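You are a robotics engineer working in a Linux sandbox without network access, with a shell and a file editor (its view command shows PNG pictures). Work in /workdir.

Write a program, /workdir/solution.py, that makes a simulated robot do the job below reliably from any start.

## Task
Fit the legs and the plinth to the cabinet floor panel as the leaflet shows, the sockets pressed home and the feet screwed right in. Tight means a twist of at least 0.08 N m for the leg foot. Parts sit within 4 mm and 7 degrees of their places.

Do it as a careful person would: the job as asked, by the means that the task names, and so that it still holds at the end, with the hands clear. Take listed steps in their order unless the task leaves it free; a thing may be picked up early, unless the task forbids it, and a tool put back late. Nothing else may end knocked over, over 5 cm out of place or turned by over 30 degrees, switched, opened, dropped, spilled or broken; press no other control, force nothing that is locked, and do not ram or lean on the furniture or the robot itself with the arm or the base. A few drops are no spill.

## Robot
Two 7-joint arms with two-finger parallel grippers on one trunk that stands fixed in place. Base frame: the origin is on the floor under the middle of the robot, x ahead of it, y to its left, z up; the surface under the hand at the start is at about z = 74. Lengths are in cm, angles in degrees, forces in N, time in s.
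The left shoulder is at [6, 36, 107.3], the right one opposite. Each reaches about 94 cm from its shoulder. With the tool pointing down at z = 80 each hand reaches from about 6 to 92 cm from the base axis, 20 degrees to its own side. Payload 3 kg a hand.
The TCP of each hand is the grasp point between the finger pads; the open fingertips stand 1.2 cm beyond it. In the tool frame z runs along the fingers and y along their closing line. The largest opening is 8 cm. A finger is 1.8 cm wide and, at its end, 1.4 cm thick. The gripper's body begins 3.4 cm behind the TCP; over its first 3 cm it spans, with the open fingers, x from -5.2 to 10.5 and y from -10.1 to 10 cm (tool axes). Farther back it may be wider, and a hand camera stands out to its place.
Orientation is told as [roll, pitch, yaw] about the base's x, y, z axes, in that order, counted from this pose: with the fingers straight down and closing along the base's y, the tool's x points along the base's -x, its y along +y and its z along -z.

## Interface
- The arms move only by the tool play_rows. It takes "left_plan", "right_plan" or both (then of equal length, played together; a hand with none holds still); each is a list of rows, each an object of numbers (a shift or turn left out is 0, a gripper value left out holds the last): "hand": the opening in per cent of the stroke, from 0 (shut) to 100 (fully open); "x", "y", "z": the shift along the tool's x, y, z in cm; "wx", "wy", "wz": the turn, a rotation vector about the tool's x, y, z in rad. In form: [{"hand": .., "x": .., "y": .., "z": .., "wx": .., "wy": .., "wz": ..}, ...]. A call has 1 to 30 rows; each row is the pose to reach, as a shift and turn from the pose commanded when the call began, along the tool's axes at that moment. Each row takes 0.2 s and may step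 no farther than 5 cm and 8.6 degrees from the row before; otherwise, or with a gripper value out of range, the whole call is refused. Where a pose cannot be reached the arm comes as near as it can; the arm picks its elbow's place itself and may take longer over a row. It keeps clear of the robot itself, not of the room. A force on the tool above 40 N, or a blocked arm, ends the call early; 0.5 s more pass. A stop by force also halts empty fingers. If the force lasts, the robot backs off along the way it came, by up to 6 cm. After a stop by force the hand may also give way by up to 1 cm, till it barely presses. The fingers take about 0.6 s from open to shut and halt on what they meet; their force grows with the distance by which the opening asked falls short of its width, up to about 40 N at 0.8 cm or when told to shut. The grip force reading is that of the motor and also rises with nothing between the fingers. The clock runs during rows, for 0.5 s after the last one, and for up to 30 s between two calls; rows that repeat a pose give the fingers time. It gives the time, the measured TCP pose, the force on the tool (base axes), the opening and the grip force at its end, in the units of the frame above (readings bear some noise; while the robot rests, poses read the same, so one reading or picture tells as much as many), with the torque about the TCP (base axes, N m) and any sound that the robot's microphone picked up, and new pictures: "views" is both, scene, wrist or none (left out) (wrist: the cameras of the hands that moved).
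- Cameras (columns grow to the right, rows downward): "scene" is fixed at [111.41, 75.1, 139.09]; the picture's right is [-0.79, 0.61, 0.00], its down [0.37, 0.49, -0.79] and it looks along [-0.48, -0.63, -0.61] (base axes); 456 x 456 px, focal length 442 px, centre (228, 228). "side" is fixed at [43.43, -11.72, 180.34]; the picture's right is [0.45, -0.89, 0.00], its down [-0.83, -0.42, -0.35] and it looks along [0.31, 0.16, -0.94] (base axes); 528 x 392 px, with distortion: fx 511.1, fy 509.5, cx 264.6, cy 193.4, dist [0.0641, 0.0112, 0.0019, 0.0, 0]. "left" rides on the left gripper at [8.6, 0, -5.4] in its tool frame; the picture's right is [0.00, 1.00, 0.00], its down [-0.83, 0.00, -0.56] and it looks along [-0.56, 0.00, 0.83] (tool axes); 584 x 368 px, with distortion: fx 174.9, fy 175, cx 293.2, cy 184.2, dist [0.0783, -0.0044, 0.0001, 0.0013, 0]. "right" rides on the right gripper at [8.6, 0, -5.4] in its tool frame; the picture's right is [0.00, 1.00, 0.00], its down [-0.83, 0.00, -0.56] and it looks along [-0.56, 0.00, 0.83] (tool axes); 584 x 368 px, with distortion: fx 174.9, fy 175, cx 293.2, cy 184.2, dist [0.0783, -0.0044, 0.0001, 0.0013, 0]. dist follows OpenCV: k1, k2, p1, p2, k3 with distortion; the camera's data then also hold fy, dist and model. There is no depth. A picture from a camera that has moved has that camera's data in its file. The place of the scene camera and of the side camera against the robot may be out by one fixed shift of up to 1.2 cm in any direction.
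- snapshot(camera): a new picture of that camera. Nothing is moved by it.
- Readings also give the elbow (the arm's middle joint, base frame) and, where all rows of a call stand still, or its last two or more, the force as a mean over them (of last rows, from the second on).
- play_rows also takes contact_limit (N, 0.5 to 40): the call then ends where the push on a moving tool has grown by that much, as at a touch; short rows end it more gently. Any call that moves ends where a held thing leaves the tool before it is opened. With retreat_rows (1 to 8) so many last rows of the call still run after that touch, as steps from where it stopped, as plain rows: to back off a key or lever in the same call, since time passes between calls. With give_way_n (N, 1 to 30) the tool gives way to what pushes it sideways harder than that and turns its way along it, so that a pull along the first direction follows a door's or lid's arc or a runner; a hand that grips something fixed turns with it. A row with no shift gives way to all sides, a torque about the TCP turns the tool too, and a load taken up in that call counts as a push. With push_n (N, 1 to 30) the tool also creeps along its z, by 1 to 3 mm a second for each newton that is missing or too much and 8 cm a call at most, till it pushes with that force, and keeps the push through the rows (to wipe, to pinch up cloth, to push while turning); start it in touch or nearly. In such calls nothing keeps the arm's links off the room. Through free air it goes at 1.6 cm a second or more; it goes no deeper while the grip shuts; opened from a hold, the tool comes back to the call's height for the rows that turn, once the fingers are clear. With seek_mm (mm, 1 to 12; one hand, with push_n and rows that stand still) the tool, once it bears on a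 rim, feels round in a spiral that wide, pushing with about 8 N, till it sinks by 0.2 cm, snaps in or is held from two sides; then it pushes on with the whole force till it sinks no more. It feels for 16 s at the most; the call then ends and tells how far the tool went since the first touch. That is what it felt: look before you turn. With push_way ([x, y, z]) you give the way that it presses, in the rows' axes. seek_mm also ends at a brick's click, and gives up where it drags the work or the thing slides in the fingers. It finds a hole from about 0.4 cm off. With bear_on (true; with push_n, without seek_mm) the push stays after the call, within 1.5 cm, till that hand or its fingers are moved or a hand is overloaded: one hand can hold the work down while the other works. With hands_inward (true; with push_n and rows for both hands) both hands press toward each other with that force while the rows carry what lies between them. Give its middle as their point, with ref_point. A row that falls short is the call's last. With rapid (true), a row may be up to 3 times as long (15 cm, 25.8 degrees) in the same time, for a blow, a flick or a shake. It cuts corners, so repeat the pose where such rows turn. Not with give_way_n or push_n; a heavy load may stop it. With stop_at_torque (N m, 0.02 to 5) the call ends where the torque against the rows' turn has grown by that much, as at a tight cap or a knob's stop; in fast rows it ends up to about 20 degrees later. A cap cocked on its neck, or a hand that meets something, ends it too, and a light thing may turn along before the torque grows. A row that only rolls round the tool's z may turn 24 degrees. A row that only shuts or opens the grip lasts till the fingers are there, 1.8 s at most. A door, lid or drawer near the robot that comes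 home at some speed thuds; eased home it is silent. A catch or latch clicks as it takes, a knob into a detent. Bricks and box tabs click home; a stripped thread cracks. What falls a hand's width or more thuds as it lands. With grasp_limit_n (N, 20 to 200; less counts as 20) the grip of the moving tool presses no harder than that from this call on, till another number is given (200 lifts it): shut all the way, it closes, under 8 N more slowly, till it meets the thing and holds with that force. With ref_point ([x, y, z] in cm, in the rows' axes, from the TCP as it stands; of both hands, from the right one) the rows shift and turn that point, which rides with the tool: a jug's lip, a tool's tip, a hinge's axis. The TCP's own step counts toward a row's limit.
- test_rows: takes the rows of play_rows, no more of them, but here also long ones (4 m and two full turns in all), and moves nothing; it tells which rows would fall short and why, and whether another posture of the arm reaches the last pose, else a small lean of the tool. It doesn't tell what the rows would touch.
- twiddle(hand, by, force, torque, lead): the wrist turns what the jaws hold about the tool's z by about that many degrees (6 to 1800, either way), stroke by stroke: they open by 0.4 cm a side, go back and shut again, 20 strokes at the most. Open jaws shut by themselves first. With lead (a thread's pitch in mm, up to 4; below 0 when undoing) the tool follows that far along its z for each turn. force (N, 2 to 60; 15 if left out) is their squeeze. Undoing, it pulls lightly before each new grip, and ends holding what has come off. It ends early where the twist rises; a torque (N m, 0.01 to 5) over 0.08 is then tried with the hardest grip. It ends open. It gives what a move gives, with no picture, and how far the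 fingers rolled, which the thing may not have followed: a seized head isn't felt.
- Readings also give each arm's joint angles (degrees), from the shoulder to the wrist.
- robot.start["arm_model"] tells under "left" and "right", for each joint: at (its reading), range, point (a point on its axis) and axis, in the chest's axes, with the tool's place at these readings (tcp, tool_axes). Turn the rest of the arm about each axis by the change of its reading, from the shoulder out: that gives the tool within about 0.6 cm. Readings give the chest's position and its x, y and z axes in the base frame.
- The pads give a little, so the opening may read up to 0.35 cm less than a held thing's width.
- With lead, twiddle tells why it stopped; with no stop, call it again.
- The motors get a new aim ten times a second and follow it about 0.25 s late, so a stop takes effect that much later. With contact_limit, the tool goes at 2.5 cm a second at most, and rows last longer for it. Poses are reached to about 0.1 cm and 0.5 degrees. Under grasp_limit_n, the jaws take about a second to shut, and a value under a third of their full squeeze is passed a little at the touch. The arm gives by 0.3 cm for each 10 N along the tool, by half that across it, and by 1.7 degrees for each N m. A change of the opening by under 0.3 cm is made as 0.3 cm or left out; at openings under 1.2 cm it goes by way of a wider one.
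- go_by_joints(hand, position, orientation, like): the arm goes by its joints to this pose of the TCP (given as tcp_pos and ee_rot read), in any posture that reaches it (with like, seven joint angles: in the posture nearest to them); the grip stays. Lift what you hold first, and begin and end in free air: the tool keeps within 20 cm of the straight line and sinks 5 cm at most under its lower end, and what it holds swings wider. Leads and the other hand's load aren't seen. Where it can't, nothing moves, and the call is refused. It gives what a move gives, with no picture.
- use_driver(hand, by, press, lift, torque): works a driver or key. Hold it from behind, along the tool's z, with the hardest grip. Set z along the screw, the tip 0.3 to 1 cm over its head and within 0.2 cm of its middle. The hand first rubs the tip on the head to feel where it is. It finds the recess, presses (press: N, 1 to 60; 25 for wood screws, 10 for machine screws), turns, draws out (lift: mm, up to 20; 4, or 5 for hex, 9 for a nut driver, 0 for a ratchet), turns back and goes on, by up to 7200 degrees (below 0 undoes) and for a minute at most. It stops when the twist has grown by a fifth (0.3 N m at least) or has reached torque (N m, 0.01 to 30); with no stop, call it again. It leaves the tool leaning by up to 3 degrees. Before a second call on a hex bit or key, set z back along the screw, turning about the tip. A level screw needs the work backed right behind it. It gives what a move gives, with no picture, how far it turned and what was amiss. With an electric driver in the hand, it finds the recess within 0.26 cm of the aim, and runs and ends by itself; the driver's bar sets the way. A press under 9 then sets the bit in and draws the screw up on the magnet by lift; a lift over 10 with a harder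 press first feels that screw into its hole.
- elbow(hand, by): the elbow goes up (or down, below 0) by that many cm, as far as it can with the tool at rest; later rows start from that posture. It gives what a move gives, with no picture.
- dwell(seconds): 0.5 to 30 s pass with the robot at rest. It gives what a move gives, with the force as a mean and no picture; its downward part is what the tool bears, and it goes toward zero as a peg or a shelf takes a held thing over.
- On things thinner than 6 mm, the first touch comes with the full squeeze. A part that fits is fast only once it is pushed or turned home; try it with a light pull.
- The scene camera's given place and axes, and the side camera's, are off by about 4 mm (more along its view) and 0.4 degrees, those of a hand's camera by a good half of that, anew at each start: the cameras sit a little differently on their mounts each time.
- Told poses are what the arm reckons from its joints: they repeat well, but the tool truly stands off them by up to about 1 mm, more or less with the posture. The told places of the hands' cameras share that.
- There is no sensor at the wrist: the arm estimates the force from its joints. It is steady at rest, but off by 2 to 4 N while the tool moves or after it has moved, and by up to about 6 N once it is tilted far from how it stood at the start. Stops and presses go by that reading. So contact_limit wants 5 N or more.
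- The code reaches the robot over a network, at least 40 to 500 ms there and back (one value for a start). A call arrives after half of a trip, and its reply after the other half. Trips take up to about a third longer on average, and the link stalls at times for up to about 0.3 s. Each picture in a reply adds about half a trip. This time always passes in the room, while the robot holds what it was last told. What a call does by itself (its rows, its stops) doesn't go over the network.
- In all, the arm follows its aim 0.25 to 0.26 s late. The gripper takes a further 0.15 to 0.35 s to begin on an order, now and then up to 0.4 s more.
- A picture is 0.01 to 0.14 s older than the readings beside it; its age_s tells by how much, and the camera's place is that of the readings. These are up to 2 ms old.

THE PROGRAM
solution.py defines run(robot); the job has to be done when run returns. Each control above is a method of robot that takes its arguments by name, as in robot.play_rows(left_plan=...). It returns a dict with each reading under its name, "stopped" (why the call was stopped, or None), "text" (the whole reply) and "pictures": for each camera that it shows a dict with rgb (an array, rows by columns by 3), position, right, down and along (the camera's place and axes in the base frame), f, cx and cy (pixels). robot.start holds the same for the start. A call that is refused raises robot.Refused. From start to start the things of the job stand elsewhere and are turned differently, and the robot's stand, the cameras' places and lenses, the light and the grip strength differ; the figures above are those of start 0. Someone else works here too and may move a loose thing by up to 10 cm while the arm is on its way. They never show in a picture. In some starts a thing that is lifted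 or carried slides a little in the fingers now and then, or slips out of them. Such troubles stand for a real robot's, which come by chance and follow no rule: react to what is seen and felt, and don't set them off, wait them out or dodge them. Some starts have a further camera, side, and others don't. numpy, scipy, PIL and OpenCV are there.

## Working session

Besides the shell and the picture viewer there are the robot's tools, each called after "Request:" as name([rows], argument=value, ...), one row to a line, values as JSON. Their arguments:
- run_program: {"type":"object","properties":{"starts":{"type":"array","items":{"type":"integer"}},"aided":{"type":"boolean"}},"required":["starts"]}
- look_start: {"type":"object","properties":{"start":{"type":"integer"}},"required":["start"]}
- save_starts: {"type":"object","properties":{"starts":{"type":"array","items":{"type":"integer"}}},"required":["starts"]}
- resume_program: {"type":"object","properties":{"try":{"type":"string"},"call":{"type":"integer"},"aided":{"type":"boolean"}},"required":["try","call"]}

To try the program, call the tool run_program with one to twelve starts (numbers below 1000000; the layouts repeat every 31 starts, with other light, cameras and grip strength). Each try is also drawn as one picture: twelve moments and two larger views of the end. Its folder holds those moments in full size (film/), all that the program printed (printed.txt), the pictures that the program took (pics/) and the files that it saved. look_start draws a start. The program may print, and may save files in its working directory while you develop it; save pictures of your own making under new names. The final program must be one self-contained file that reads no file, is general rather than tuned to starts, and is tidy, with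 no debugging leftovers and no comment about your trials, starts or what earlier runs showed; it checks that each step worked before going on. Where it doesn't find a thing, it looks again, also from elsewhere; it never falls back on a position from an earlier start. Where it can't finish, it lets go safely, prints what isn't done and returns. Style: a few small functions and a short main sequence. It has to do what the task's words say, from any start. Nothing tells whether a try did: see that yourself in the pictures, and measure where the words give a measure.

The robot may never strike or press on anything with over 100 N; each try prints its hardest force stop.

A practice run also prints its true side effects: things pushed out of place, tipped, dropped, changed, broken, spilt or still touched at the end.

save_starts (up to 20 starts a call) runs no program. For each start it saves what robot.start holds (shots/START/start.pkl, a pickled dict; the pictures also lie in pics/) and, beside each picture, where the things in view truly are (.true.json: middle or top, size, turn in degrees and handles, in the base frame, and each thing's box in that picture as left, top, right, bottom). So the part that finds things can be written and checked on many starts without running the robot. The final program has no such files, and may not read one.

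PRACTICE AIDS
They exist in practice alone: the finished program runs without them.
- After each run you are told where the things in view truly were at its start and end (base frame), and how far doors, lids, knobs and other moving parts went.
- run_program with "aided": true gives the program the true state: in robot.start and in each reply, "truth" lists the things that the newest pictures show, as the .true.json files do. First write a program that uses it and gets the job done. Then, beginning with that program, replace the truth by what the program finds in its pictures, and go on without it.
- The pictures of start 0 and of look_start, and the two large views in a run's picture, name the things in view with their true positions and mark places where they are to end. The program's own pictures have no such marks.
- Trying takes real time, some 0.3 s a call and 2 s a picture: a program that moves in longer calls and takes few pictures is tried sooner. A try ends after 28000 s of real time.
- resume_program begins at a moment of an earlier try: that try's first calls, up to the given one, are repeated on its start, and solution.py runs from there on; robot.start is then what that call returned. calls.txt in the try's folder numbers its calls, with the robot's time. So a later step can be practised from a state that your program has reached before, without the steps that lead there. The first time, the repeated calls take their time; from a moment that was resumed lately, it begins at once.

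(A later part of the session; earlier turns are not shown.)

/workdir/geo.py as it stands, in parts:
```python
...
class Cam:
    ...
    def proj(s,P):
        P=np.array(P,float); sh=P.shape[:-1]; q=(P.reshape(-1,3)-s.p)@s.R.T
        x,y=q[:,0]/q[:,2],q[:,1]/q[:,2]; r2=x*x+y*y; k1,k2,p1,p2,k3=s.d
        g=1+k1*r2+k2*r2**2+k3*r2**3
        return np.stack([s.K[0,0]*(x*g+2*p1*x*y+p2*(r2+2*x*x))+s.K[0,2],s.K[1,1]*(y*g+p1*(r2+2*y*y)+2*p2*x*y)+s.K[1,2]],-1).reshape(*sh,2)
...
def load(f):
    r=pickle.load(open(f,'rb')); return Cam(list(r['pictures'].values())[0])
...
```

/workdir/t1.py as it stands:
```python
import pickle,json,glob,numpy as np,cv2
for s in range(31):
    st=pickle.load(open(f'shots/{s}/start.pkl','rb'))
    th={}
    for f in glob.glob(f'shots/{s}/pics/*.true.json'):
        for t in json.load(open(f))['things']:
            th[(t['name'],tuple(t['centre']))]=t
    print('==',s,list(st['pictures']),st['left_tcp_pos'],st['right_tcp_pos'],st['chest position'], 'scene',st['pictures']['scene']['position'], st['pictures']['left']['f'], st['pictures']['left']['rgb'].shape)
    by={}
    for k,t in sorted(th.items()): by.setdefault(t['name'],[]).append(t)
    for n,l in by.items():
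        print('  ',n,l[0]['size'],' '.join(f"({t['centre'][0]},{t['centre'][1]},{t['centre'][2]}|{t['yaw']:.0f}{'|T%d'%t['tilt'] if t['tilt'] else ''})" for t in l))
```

View /workdir/start0/pics/000_scene.png

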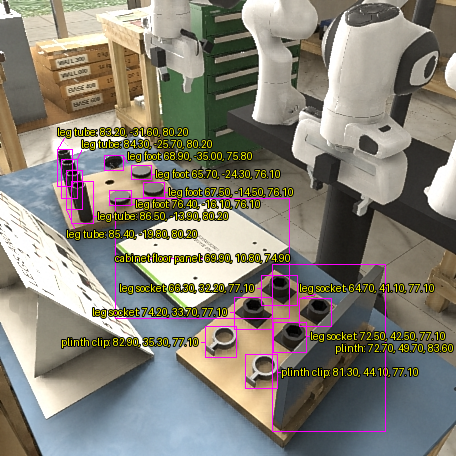

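```bash
cd /workdir && cat > vm.py <<'EOF'
import sys,pickle,cv2,numpy as np
def rd(f):
    d=pickle.load(open(f,'rb')); p=d['pic']
    if p['rgb'].ndim<3: p['rgb']=cv2.imdecode(p['rgb'],1)
    return d
def sheet(ims,cols,out,scale=1):
    h=max(i.shape[0] for i in ims); w=max(i.shape[1] for i in ims); rows=-(-len(ims)//cols)
    S=np.zeros((rows*h,cols*w,3),'u1')
    for k,i in enumerate(ims):
        if i.ndim==2: i=np.dstack([i]*3)
        S[k//cols*h:k//cols*h+i.shape[0],k%cols*w:k%cols*w+i.shape[1]]=i[...,::-1]
    cv2.imwrite(out,cv2.resize(S,None,fx=scale,fy=scale,interpolation=cv2.INTER_CUBIC if scale>1 else cv2.INTER_AREA))
if __name__=='__main__':
    sheet([rd(f)['pic']['rgb'] for f in sys.argv[4:]],int(sys.argv[3]),sys.argv[1],float(sys.argv[2]))
EOF
python3 vm.py v/a.png 1 3 runs/011_start1/v00{1,2,3,4,5,8,9}*.pkl runs/011_start1/v01{0,1}*.pkl; python3 t1.py | head -60
```

```text
== 0 ['scene', 'right', 'left', 'side'] [59.21, 36.71, 98.97] [57.42, -16.63, 102.96] [0.01, -0.01, 107.31] scene [111.41  75.1  139.09] 174.9 (368, 584, 3)
   cabinet floor panel [26.4, 29.2, 1.8] (69.9,10.8,74.9|-86)
   leg foot [5.4, 5.4, 3.5] (65.7,-24.3,76.1|-123) (67.5,-14.5,76.1|-100) (68.9,-35.0,75.8|-85|T55) (76.4,-16.1,76.1|-100)
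   leg socket [5.6, 4.4, 3.7] (64.7,41.1,77.1|-80) (66.3,32.2,77.1|-80) (72.5,42.5,77.1|-80) (74.2,33.7,77.1|-80)
   leg tube [3.2, 3.2, 11.6] (83.2,-31.6,80.2|-100) (84.3,-25.7,80.2|-100) (85.4,-19.8,80.2|-100) (86.5,-13.9,80.2|-100)
   plinth [26.4, 2.5, 14.5] (72.7,49.7,83.6|10)
   plinth clip [4.1, 5.8, 1.4] (81.3,44.1,77.1|-80) (82.9,35.3,77.1|-80)
== 1 ['scene', 'right', 'left', 'side'] [48.65, 33.03, 100.25] [64.42, -25.73, 107.66] [-0.01, 0.0, 107.29] scene [ 53.44  83.33 144.86] 174.9 (368, 584, 3)
   cabinet floor panel [26.4, 29.2, 1.8] (74.0,13.0,74.9|-90)
   leg foot [5.4, 5.4, 3.5] (65.9,-29.0,75.8|-109|T55) (66.3,-9.1,76.1|-88) (66.6,-19.1,76.1|-88) (75.3,-8.9,76.1|-88)
   leg socket [5.6, 4.4, 3.7] (63.4,35.1,77.1|-96) (64.3,44.1,77.1|-96) (71.3,34.3,77.1|-96) (72.3,43.2,77.1|-96)
   leg tube [3.2, 3.2, 11.6] (84.7,-4.6,80.2|-88) (84.9,-10.6,80.2|-88) (85.0,-16.6,80.2|-88) (85.2,-22.6,80.2|-88)
   plinth [26.4, 2.5, 14.5] (74.5,50.1,83.6|-6)
   plinth clip [4.1, 5.8, 1.4] (80.1,33.4,77.1|-96) (81.1,42.3,77.1|-96)
== 2 ['scene', 'right', 'left', 'side'] [58.27, 25.52, 98.23] [55.57, -23.66, 100.32] [0.0, -0.0, 107.29] scene [ 88.48 -66.4  145.36] 174.9 (368, 584, 3)
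   cabinet floor panel [26.4, 29.2, 1.8] (72.1,10.7,74.9|-90)
   leg foot [5.4, 5.4, 3.5] (66.6,-25.4,76.1|-95) (67.4,-15.5,76.1|-95) (69.5,-35.7,75.8|-169|T55) (76.4,-16.2,76.1|-95)
   leg socket [5.6, 4.4, 3.7] (61.2,33.2,77.1|-94) (61.9,42.2,77.1|-94) (69.2,32.6,77.1|-94) (69.9,41.6,77.1|-94)
   leg tube [3.2, 3.2, 11.6] (84.7,-30.9,80.2|-95) (85.2,-24.9,80.2|-95) (85.7,-18.9,80.2|-95) (86.2,-12.9,80.2|-95)
   plinth [26.4, 2.5, 14.5] (71.9,48.6,83.6|-4)
   plinth clip [4.1, 5.8, 1.4] (78.1,32.0,77.1|-94) (78.7,41.0,77.1|-94)
== 3 ['scene', 'right', 'left', 'side'] [53.34, 30.16, 98.44] [65.73, -22.35, 105.98] [0.0, 0.0, 107.29] scene [ 29.96  83.75 187.34] 174.9 (368, 584, 3)
   cabinet floor panel [26.4, 29.2, 1.8] (73.6,11.0,74.9|-90)
   leg foot [5.4, 5.4, 3.5] (64.5,-25.5,76.1|-90) (64.5,-15.5,76.1|-90) (73.5,-15.5,76.1|-90) (75.4,-34.6,75.8|160|T1)
   leg socket [5.6, 4.4, 3.7] (64.6,32.2,77.1|-94) (65.3,41.1,77.1|-94) (72.6,31.6,77.1|-94) (73.3,40.6,77.1|-94)
   leg tube [3.2, 3.2, 11.6] (83.0,-29.5,80.2|-90) (83.0,-23.5,80.2|-90) (83.0,-17.5,80.2|-90) (83.0,-11.5,80.2|-90)
   plinth [26.4, 2.5, 14.5] (75.3,47.5,83.6|-4)
   plinth clip [4.1, 5.8, 1.4] (81.5,30.9,77.1|-94) (82.1,39.9,77.1|-94)
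== 4 ['scene', 'right', 'left', 'side'] [63.78, 22.96, 102.11] [52.05, -14.98, 100.4] [-0.01, -0.0, 107.3] scene [125.14  45.61 195.45] 174.9 (368, 584, 3)
   cabinet floor panel [26.4, 29.2, 1.8] (71.7,7.1,74.9|-89)
   leg foot [5.4, 5.4, 3.5] (56.3,-11.8,75.8|-126|T55) (64.5,-25.5,76.1|-90) (72.9,-34.5,75.8|-170|T2) (73.5,-15.5,76.1|-90)
   leg socket [5.6, 4.4, 3.7] (62.9,37.4,77.1|-83) (63.9,28.5,77.1|-83) (70.8,38.3,77.1|-83) (71.9,29.4,77.1|-83)
   leg tube [3.2, 3.2, 11.6] (83.0,-29.5,80.2|-90) (83.0,-23.5,80.2|-90) (83.0,-17.5,80.2|-90) (83.0,-11.5,80.2|-90)
   plinth [26.4, 2.5, 14.5] (71.5,45.6,83.6|7)
   plinth clip [4.1, 5.8, 1.4] (79.6,39.4,77.1|-83) (80.7,30.4,77.1|-83)
== 5 ['scene', 'right', 'left', 'side'] [53.49, 34.68, 102.59] [62.68, -15.01, 108.32] [-0.0, -0.01, 107.31] scene [ 80.78 -60.19 148.77] 174.9 (368, 584, 3)
   cabinet floor panel [26.4, 29.2, 1.8] (72.5,13.9,74.9|-93)
   leg foot [5.4, 5.4, 3.5] (65.7,-19.6,76.1|-91) (66.0,-9.6,76.1|-91) (70.3,-29.5,75.7|2) (75.0,-9.8,76.1|-91)
   leg socket [5.6, 4.4, 3.7] (63.2,37.6,77.1|-96) (64.3,46.6,77.1|-96) (71.2,36.7,77.1|-96) (72.2,45.7,77.1|-96)
   leg tube [3.2, 3.2, 11.6] (84.1,-24.0,80.2|-91) (84.3,-18.0,80.2|-91) (84.4,-12.0,80.2|-91) (84.6,-6.0,80.2|-91)
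   plinth [26.4, 2.5, 14.5] (74.5,52.5,83.6|-6)
   plinth clip [4.1, 5.8, 1.4] (80.0,35.7,77.1|-96) (81.0,44.7,77.1|-96)
== 6 ['scene', 'right', 'left', 'side'] [53.19, 30.35, 106.9] [61.27, -28.76, 106.97] [0.0, 0.0, 107.29] scene [119.56 -83.67 166.75] 174.9 (368, 584, 3)
   cabinet floor panel [26.4, 29.2, 1.8] (74.1,9.7,74.9|-85)
   leg foot [5.4, 5.4, 3.5] (65.7,-13.8,76.1|-102) (66.3,-33.9,75.7|137) (74.5,-15.7,76.1|-102) (75.9,-35.0,75.8|70|T4)
   leg socket [5.6, 4.4, 3.7] (64.8,32.3,77.1|-91) (65.0,41.3,77.1|-91) (72.8,32.2,77.1|-91) (73.0,41.2,77.1|-91)
   leg tube [3.2, 3.2, 11.6] (80.9,-31.4,80.2|-102) (82.2,-25.5,80.2|-102) (84.7,-13.8,80.2|-102) (88.4,-32.8,79.8|-127)
   plinth [26.4, 2.5, 14.5] (74.6,48.2,83.6|-1)
   plinth clip [4.1, 5.8, 1.4] (81.7,32.0,77.1|-91) (81.8,41.0,77.1|-91)
== 7 ['scene', 'right', 'left', 'side'] [62.29, 24.62, 98.67] [57.43, -21.83, 98.01] [0.0, 0.01, 107.3] scene [135.39  42.04 143.65] 174.9 (368, 584, 3)
   cabinet floor panel [26.4, 29.2, 1.8] (72.0,8.6,74.9|-91)
   leg foot [5.4, 5.4, 3.5] (63.6,-17.1,76.1|-81) (65.3,-27.0,76.1|-81) (72.5,-15.7,76.1|-81) (72.9,-35.6,75.8|-2|T55)
   leg socket [5.6, 4.4, 3.7] (64.7,32.5,77.1|-96) (65.6,41.5,77.1|-96) (72.7,31.7,77.1|-96) (73.6,40.7,77.1|-96)
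   leg tube [3.2, 3.2, 11.6] (81.3,-10.2,80.2|-81) (82.2,-16.1,80.2|-81) (83.2,-22.0,80.2|-81) (84.2,-28.0,80.2|-81)
   plinth [26.4, 2.5, 14.5] (75.8,47.6,83.6|-6)
   plinth clip [4.1, 5.8, 1.4] (81.5,30.8,77.1|-96) (82.4,39.8,77.1|-96)
== 8 ['scene', 'right', 'left', 'side'] [49.47, 20.61, 98.59] [57.59, -24.12, 101.73] [0.0, 0.0, 107.31] scene [ 52.23  84.25 144.05] 174.9 (368, 584, 3)
   cabinet floor panel [26.4, 29.2, 1.8] (69.2,7.0,74.9|-92)
   leg foot [5.4, 5.4, 3.5] (66.6,-15.8,76.1|-90) (73.2,-35.2,75.8|-140|T55) (75.6,-25.8,76.1|-90) (75.6,-15.8,76.1|-90)
   leg socket [5.6, 4.4, 3.7] (60.4,35.6,77.1|-106) (62.9,44.3,77.1|-106) (68.0,33.4,77.1|-106) (70.6,42.0,77.1|-106)Traceback (most recent call last):
  File "/workdir/t1.py", line 12, in <module>
    print('  ',n,l[0]['size'],' '.join(f"({t['centre'][0]},{t['centre'][1]},{t['centre'][2]}|{t['yaw']:.0f}{'|T%d'%t['tilt'] if t['tilt'] else ''})" for t in l))
    ~~~~~^^^^^^^^^^^^^^^^^^^^^^^^^^^^^^^^^^^^^^^^^^^^^^^^^^^^^^^^^^^^^^^^^^^^^^^^^^^^^^^^^^^^^^^^^^^^^^^^^^^^^^^^^^^^^^^^^^^^^^^^^^^^^^^^^^^^^^^^^^^^^^^^^^^^^^^^
BrokenPipeError: [Errno 32] Broken pipe
```

View /workdir/v/a.png

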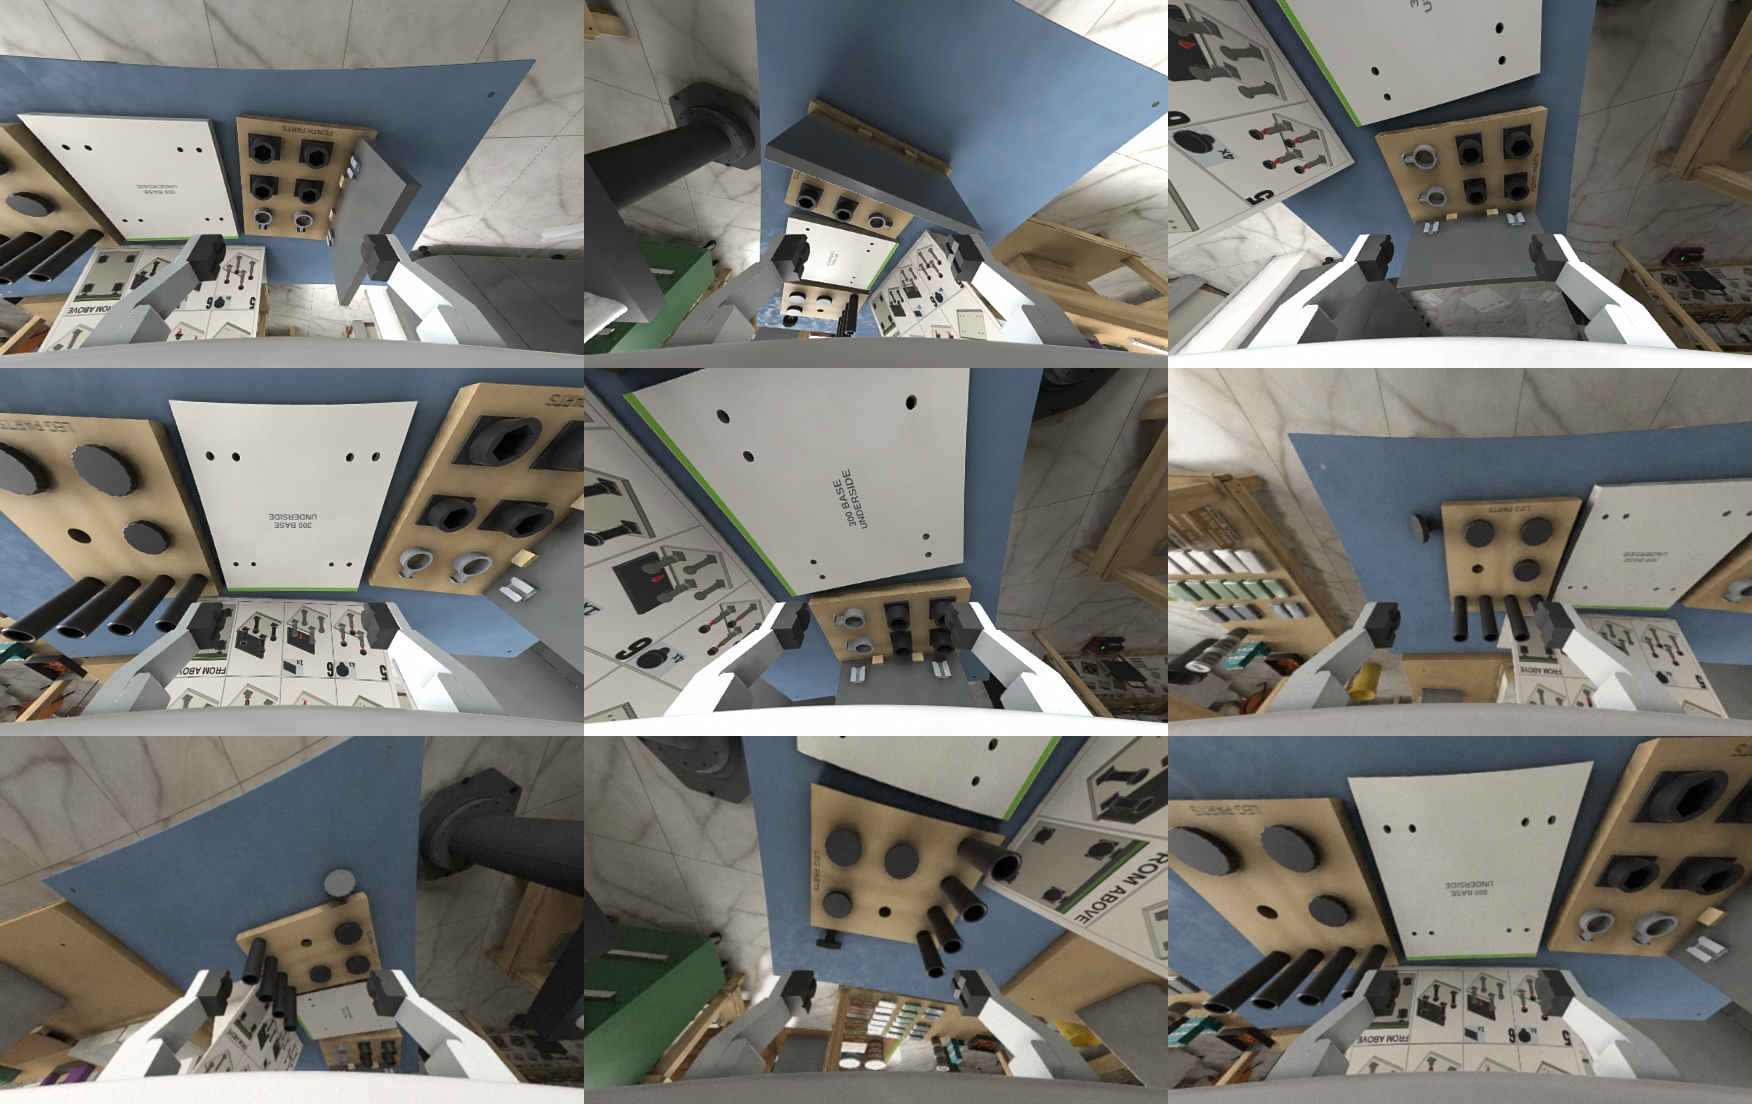

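```bash
cd /workdir && python3 vm.py v/a.png 1 3 runs/011_start1/v0{15,16,17,28,29,30,40,41,42,47,48,49,57,58,59}*.pkl; ls runs/011_start1/ | wc -l; cat runs/011_start1/printed.txt | cut -c1-400 | head -30
```

```text
65
t51.0 ! r [69.88, 12.26, 95.95] [0.0, 0.1, -2.2] F [-1.4, -0.3, -0.5] T [0.15, -0.26, 0.18] w 8.0  {'right hand out of reach, approached as far as the arm can': 'row 10 (row 10: the arm is stretched; short by 0.8 cm and 2.0 degrees)'}
t57.2 ! r [69.97, 12.52, 95.33] [0.2, -0.1, -11.4] F [0.1, 0.3, -0.4] T [0.18, -0.05, -0.04] w 8.0  {'right hand out of reach, approached as far as the arm can': 'row 9 (row 9: the arm is stretched; short by 0.3 cm and 4.0 degrees)'}
seen 16
SLIP leg socket ok True [-0.01  0.04  0.2 ] -96.0 0 -> {'name': 'leg socket', 'centre': [64.3, 44.1, 82.1], 'size': [5.6, 4.4, 3.7], 'yaw': -96.0, 'tilt': 0, 'foot_top_z': [80.3, 84.0]} w 4.16 at 86.6
[([64.3, 44.1, 82.1], -96.0, 0), ([63.4, 35.1, 77.1], -96.0, 0), ([72.3, 43.2, 77.1], -96.0, 0), ([71.3, 34.3, 77.1], -96.0, 0)]
t133.5 ! l [72.32, 43.29, 78.28] [-0.1, 0.0, 84.0] F [2.2, 0.1, 0.7] T [0.0, 0.14, -0.07] w 4.16 stopped in row 6 (left hand): the force on the tool changed by as much as was asked; the commanded pose now lies on the row's line, as far along as the tool got 
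SLIP plinth clip ok True [-0.13  0.16  0.04] -96.0 0 -> {'name': 'plinth clip', 'centre': [81.0, 42.3, 82.1], 'size': [4.1, 5.8, 1.4], 'yaw': -96.0, 'tilt': 0, 'foot_top_z': [81.4, 82.8]} w 5.77 at 263.9
[([81.0, 42.3, 82.1], -96.0, 0), ([80.1, 33.4, 77.1], -96.0, 0)]
t386.0 ! l [74.55, 50.1, 90.76] [0.0, 0.0, -6.0] F [0.6, 0.1, -1.8] T [0.02, 0.05, -0.01] w 1.6 stopped in row 4 (left hand): the force on the tool changed by as much as was asked; the commanded pose now lies on the row's line, as far along as the tool got 
```

View /workdir/v/a.png

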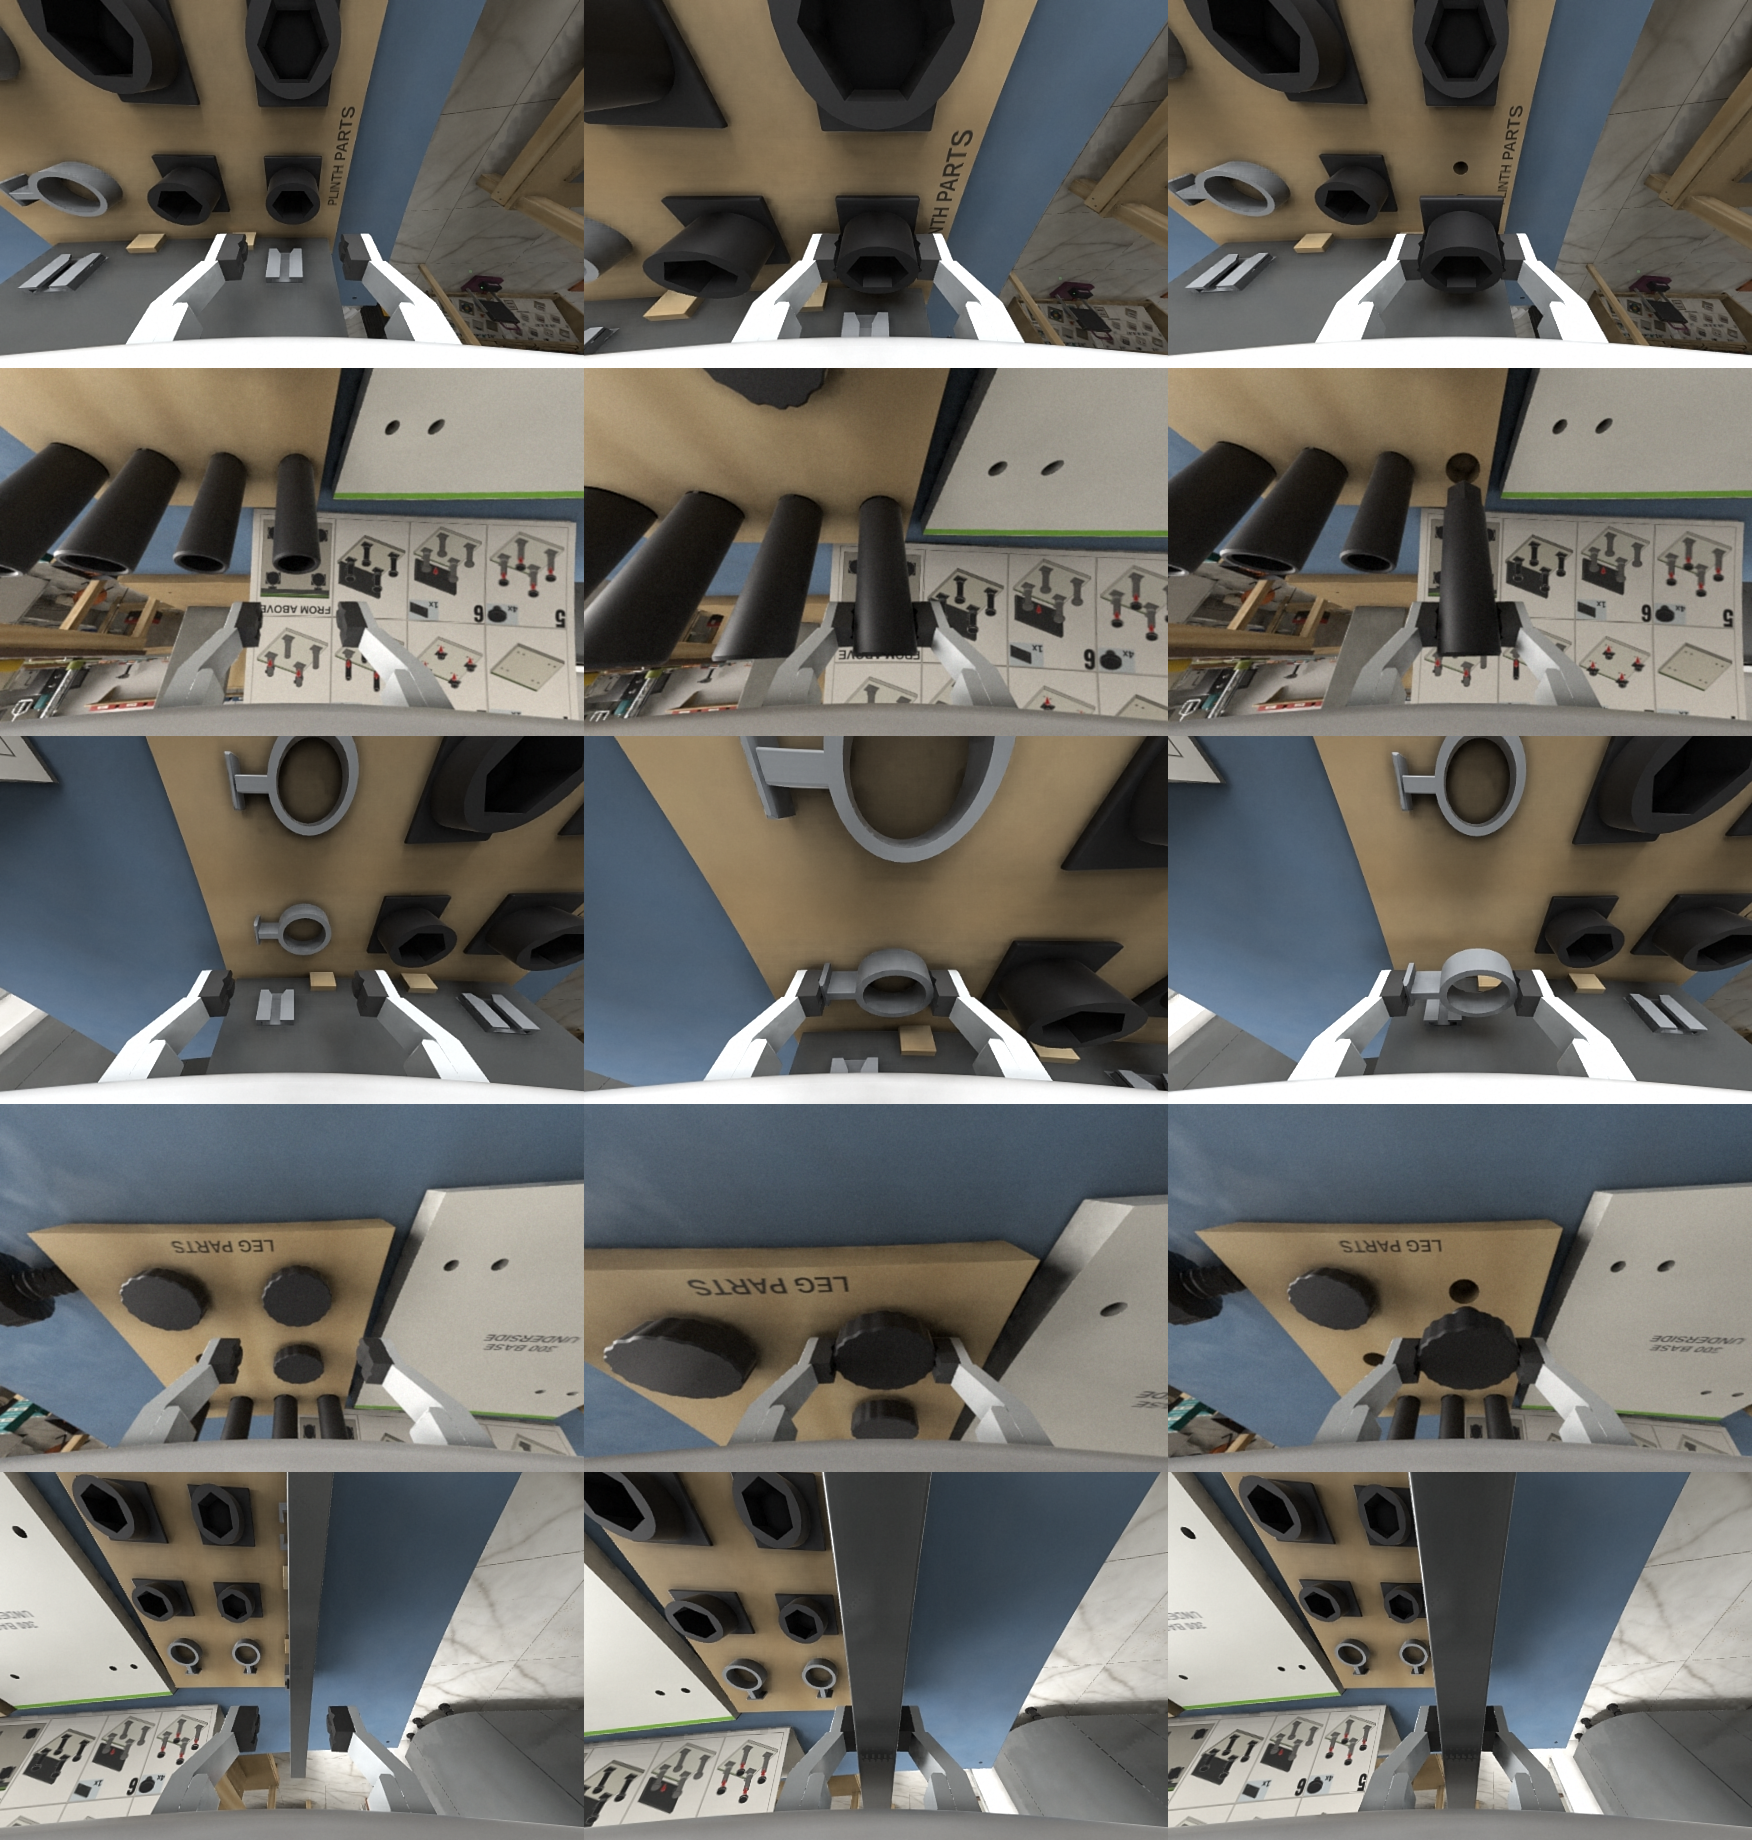

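```bash
cd /workdir && python3 - <<'EOF'
from vm import *
ims=[]
for s in range(31):
    st=pickle.load(open(f'shots/{s}/start.pkl','rb'))
    ims.append(st['pictures']['left']['rgb'])
sheet(ims,6,'v/a.png',0.5)
st=pickle.load(open(f'shots/0/start.pkl','rb'))
print(st['arm_model']['left']); print({k:v for k,v in st['pictures']['left'].items() if k!='rgb'})
EOF
```

```text
{'at': [-0.77, 2.97, 0.02, 127.69, -0.01, 49.31, -0.76], 'range': [[-164.0, 164.0], [-99.0, 99.0], [-164.0, 164.0], [6.0, 174.0], [-164.0, 164.0], [-33.0, 179.0], [-209.0, 119.0]], 'point': [[6.0, 36.0, 0.0], [6.0, 36.0, 0.0], [7.64, 36.02, 31.56], [15.88, 36.13, 31.13], [50.38, 36.58, 12.36], [50.38, 36.58, 12.36], [59.18, 36.7, 1.67]], 'axis': [[0.0, 0.0, -1.0], [-0.0134, 0.9999, 0.0], [-0.0519, -0.0007, -0.9987], [-0.0131, 0.9999, 0.0], [-0.7584, -0.0099, 0.6517], [-0.013, 0.9999, 0.0001], [-0.0004, -0.0001, 1.0]], 'slides': [False, False, False, False, False, False, False], 'tcp': [59.19, 36.7, -8.33], 'tool_axes': [[-1.0, 0.0003, -0.0004], [0.0003, 1.0, 0.0001], [0.0004, 0.0001, -1.0]]}
{'position': array([ 50.54,  36.72, 104.39]), 'right': array([8.e-04, 1.e+00, 1.e-04]), 'down': array([ 8.267e-01, -8.000e-04,  5.626e-01]), 'along': array([ 5.626e-01, -4.000e-04, -8.267e-01]), 'f': 174.9, 'cx': 293.2, 'cy': 184.2, 'fy': 175.0, 'dist': array([ 0.0783, -0.0044,  0.0001,  0.0013,  0.    ]), 'model': 'radial', 'age_s': 0.083}
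```

View /workdir/v/a.png

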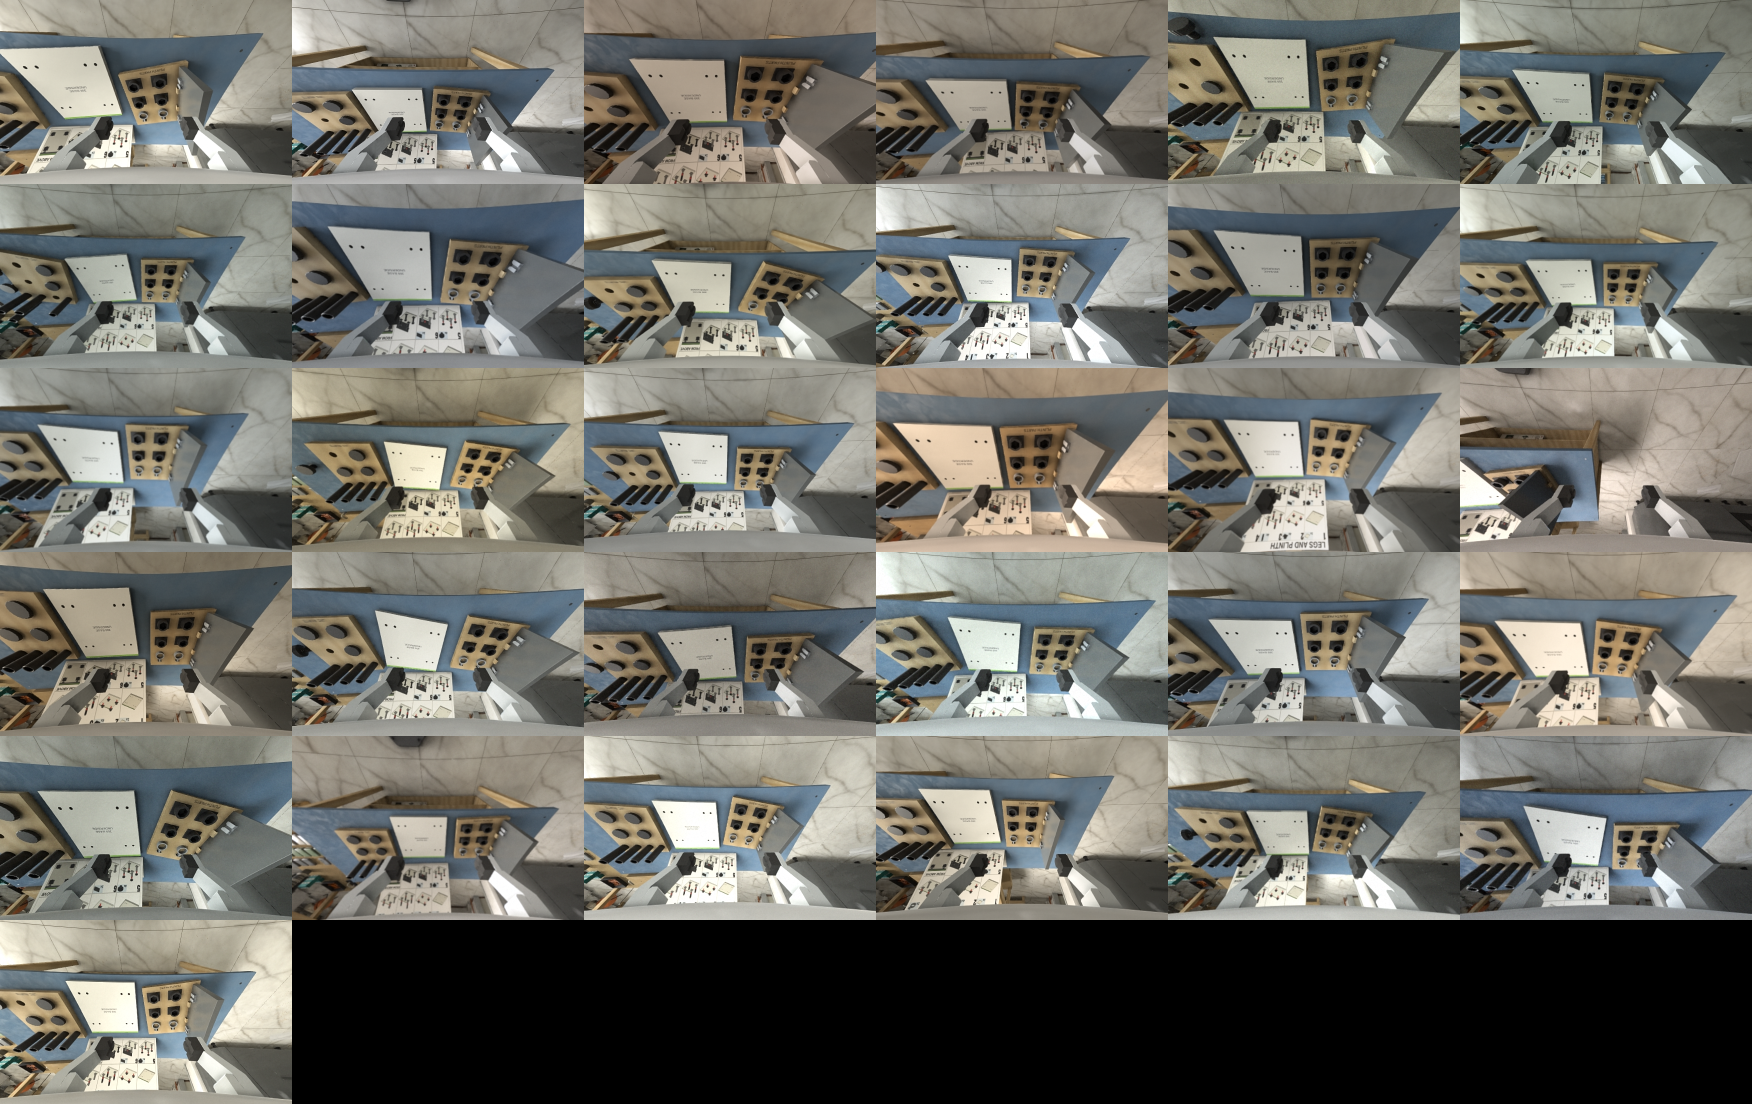

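```bash
cd /workdir && python3 - <<'EOF'
from vm import *
from geo import *
import glob
for s in range(31):
    st=pickle.load(open(f'shots/{s}/start.pkl','rb'))
    if s in (0,17) or abs(np.array(st['left_ee_rot'])).max()>1 or abs(np.array(st['right_ee_rot'])).max()>1 or abs(st['right_tcp_pos'][1])>40: print(s,st['left_tcp_pos'],st['left_ee_rot'],st['left_joint angles'],st['right_tcp_pos'],st['right_ee_rot'])
a=np.array([pickle.load(open(f'shots/{s}/start.pkl','rb'))['left_tcp_pos']+pickle.load(open(f'shots/{s}/start.pkl','rb'))['right_tcp_pos'] for s in range(31)]); print(a.min(0),a.max(0))
print(st['arm_model']['right'])
np.set_printoptions(precision=2,suppress=True,linewidth=170)
for s in (1,4,6,11,15,25):
    for f in sorted(glob.glob(f'runs/011_start{s}/v*_*.pkl'))[:14:3]:
        d=rd(f); c=Cam(d['pic']); T=d['truth']; T=T['things'] if isinstance(T,dict) else T
        pn=[t for t in T if 'panel' in t['name']]
        if not pn: continue
        P=np.array(pn[0]['centre'])
        def col(p):
            u=c.proj(np.array(p,float)).astype(int)
            if not(3<u[0]<580 and 3<u[1]<235): return np.zeros(3)
            return np.median(c.rgb[u[1]-3:u[1]+4,u[0]-3:u[0]+4].reshape(-1,3),0)
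        w=col(P+[-5,0,.9]); 
        print(s,d['hand'][0],'panel',w,w/max(w.mean(),1),'table',col([55,P[1],74]),'palm',np.median(c.rgb[-12:,250:330].reshape(-1,3),0),'mean',c.rgb.mean().round())
EOF
```

```text
0 [59.21, 36.71, 98.97] [0.0, 0.0, 0.0] [-0.8, 3.0, 0.0, 127.7, 0.0, 49.3, -0.8] [57.42, -16.63, 102.96] [0.0, 0.0, 0.0]
14 [52.3, 22.82, 105.06] [0.0, 0.0, 0.0] [9.6, -10.0, 6.1, 133.1, 1.3, 56.8, 15.0] [37.43, -63.85, 100.94] [0.0, 0.0, 0.0]
17 [44.23, 74.32, 100.0] [0.0, 0.0, 0.0] [-46.2, 3.6, 1.1, 125.2, -0.1, 51.2, -45.0] [53.17, -23.27, 108.53] [0.0, -0.1, 0.0]
18 [63.02, 25.08, 104.7] [0.0, 0.0, 0.0] [6.5, 6.8, 4.5, 113.6, -0.6, 59.6, 11.2] [37.85, -63.32, 102.61] [0.0, 0.0, 0.0]
[ 44.23  20.61  97.95  37.43 -63.85  98.01] [ 63.78  74.32 108.89  65.73 -11.29 108.89]
{'at': [11.68, -0.97, 7.88, 117.96, 0.15, 62.99, 19.49], 'range': [[-164.0, 164.0], [-99.0, 99.0], [-164.0, 164.0], [6.0, 174.0], [-164.0, 164.0], [-33.0, 179.0], [-209.0, 119.0]], 'point': [[6.0, -36.0, 0.0], [6.0, -36.0, 0.0], [5.48, -36.11, 31.6], [13.25, -33.35, 31.73], [49.02, -20.65, 21.65], [49.02, -20.65, 21.65], [57.32, -17.72, 10.95]], 'axis': [[0.0, 0.0, 1.0], [-0.2025, 0.9793, 0.0], [-0.0166, -0.0034, 0.9999], [-0.3349, 0.9423, -0.0023], [0.8399, 0.2974, -0.454], [-0.3338, 0.9426, 0.0], [0.0002, 0.0, -1.0]], 'slides': [False, False, False, False, False, False, False], 'tcp': [57.32, -17.72, 0.95], 'tool_axes': [[-1.0, -0.0002, -0.0002], [-0.0002, 1.0, 0.0], [0.0002, 0.0, -1.0]]}
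1 l panel [210. 208. 200.] [1.02 1.01 0.97] table [ 96. 115. 134.] palm [167. 166. 165.] mean 134.0
1 l panel [206. 204. 195.] [1.02 1.01 0.97] table [0. 0. 0.] palm [175. 175. 174.] mean 130.0
1 l panel [184. 182. 173.] [1.02 1.01 0.96] table [ 85. 102. 120.] palm [138. 136. 129.] mean 112.0
1 r panel [0. 0. 0.] [0. 0. 0.] table [0. 0. 0.] palm [119. 115. 108.] mean 100.0
1 r panel [154. 149. 139.] [1.05 1.01 0.94] table [69. 82. 93.] palm [250. 247. 242.] mean 113.0
4 l panel [187. 187. 168.] [1.04 1.04 0.93] table [73. 89. 95.] palm [157. 158. 146.] mean 120.0
4 l panel [169. 169. 150.] [1.04 1.04 0.92] table [68. 82. 90.] palm [147. 147. 135.] mean 101.0
4 l panel [179. 179. 159.] [1.04 1.04 0.92] table [71. 83. 89.] palm [136. 136. 122.] mean 108.0
4 r panel [0. 0. 0.] [0. 0. 0.] table [0. 0. 0.] palm [134. 124. 109.] mean 115.0
4 r panel [164. 153. 133.] [1.09 1.02 0.89] table [62. 71. 75.] palm [253. 240. 224.] mean 108.0
6 l panel [175. 180. 169.] [1.   1.03 0.97] table [ 71.  92. 107.] palm [130. 135. 131.] mean 115.0
6 l panel [165. 170. 159.] [1.   1.03 0.97] table [0. 0. 0.] palm [132. 137. 133.] mean 107.0
6 l panel [168. 173. 161.] [1.   1.03 0.96] table [ 73.  94. 109.] palm [140. 142. 134.] mean 107.0
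6 r panel [0. 0. 0.] [0. 0. 0.] table [0. 0. 0.] palm [120. 121. 117.] mean 102.0
6 r panel [141. 143. 138.] [1.   1.02 0.98] table [56. 71. 85.] palm [208. 211. 214.] mean 104.0
11 l panel [225. 227. 211.] [1.02 1.03 0.95] table [ 96. 118. 133.] palm [164. 167. 161.] mean 142.0
11 l panel [185. 186. 173.] [1.02 1.03 0.95] table [0. 0. 0.] palm [152. 155. 149.] mean 119.0
11 l panel [195. 197. 182.] [1.02 1.03 0.95] table [ 85. 105. 119.] palm [153. 155. 143.] mean 120.0
11 r panel [0. 0. 0.] [0. 0. 0.] table [0. 0. 0.] palm [158. 145. 126.] mean 136.0
11 r panel [154. 142. 122.] [1.11 1.02 0.88] table [65. 73. 78.] palm [234. 221. 205.] mean 111.0
15 l panel [223. 199. 170.] [1.13 1.01 0.86] table [105. 112. 116.] palm [188. 168. 149.] mean 128.0
15 l panel [208. 185. 158.] [1.13 1.01 0.86] table [0. 0. 0.] palm [183. 164. 146.] mean 117.0
15 l panel [209. 186. 158.] [1.13 1.01 0.86] table [ 97. 104. 108.] palm [151. 132. 110.] mean 112.0
15 r panel [0. 0. 0.] [0. 0. 0.] table [0. 0. 0.] palm [148. 140. 125.] mean 103.0
15 r panel [154. 146. 128.] [1.08 1.02 0.9 ] table [69. 80. 86.] palm [255. 251. 240.] mean 110.0
25 l panel [235. 225. 211.] [1.05 1.01 0.94] table [155. 151. 146.] palm [179. 173. 164.] mean 138.0
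25 l panel [211. 203. 189.] [1.05 1.01 0.94] table [215. 208. 193.] palm [163. 157. 148.] mean 124.0
25 l panel [210. 202. 187.] [1.05 1.01 0.94] table [210. 202. 187.] palm [141. 135. 124.] mean 121.0
25 r panel [0. 0. 0.] [0. 0. 0.] table [0. 0. 0.] palm [135. 129. 110.] mean 85.0
25 r panel [162. 155. 132.] [1.08 1.04 0.88] table [170. 163. 140.] palm [255. 255. 255.] mean 110.0
```

```bash
cd /workdir
cat > t6.py <<'EOF'
from vm import *
from geo import *
import glob
ims=[]
for s in (1,4,15,25):
  fs=sorted(glob.glob(f'runs/011_start{s}/v*_*.pkl'))
  for f in (fs[0],fs[9],fs[8]):
    d=rd(f); rgb=d['pic']['rgb'].astype('f4')
    palms=[np.median(rd(g)['pic']['rgb'][-12:,250:330].reshape(-1,3),0) for g in fs[:14] if rd(g)['hand']==d['hand']]
    w=np.median([p/p.mean() for p in palms if p.max()<245],0)
    a=cv2.GaussianBlur(rgb/w.astype('f4'),(0,0),.8)
    c=(a[...,2]-a[...,0])/(a[...,2]+a[...,0]+20)
    o=np.dstack([np.clip(-c*5,0,1),np.clip(-c*5,0,1)*.6+np.clip(c*5,0,1)*.4,np.clip(c*5,0,1)])*255
    ims.append(o.astype('u1')[:260]); print(s,w)
sheet(ims,3,'v/a.png')
EOF
python3 t6.py
```

```text
1 [1.01769912 1.00573066 0.97345133]
1 [1.02302121 1.00276224 0.97421655]
1 [1.02302121 1.00276224 0.97421655]
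4 [1.03553299 1.03       0.93      ]
4 [1.07380612 1.01215554 0.91403834]
4 [1.07380612 1.01215554 0.91403834]
15 [1.13946588 1.003125   0.85459941]
15 [1.06257681 1.01380507 0.92275206]
15 [1.06257681 1.01380507 0.92275206]
25 [1.05426357 1.00641026 0.93905817]
25 [1.0631068  1.02669903 0.91019417]
25 [1.0631068  1.02669903 0.91019417]
```

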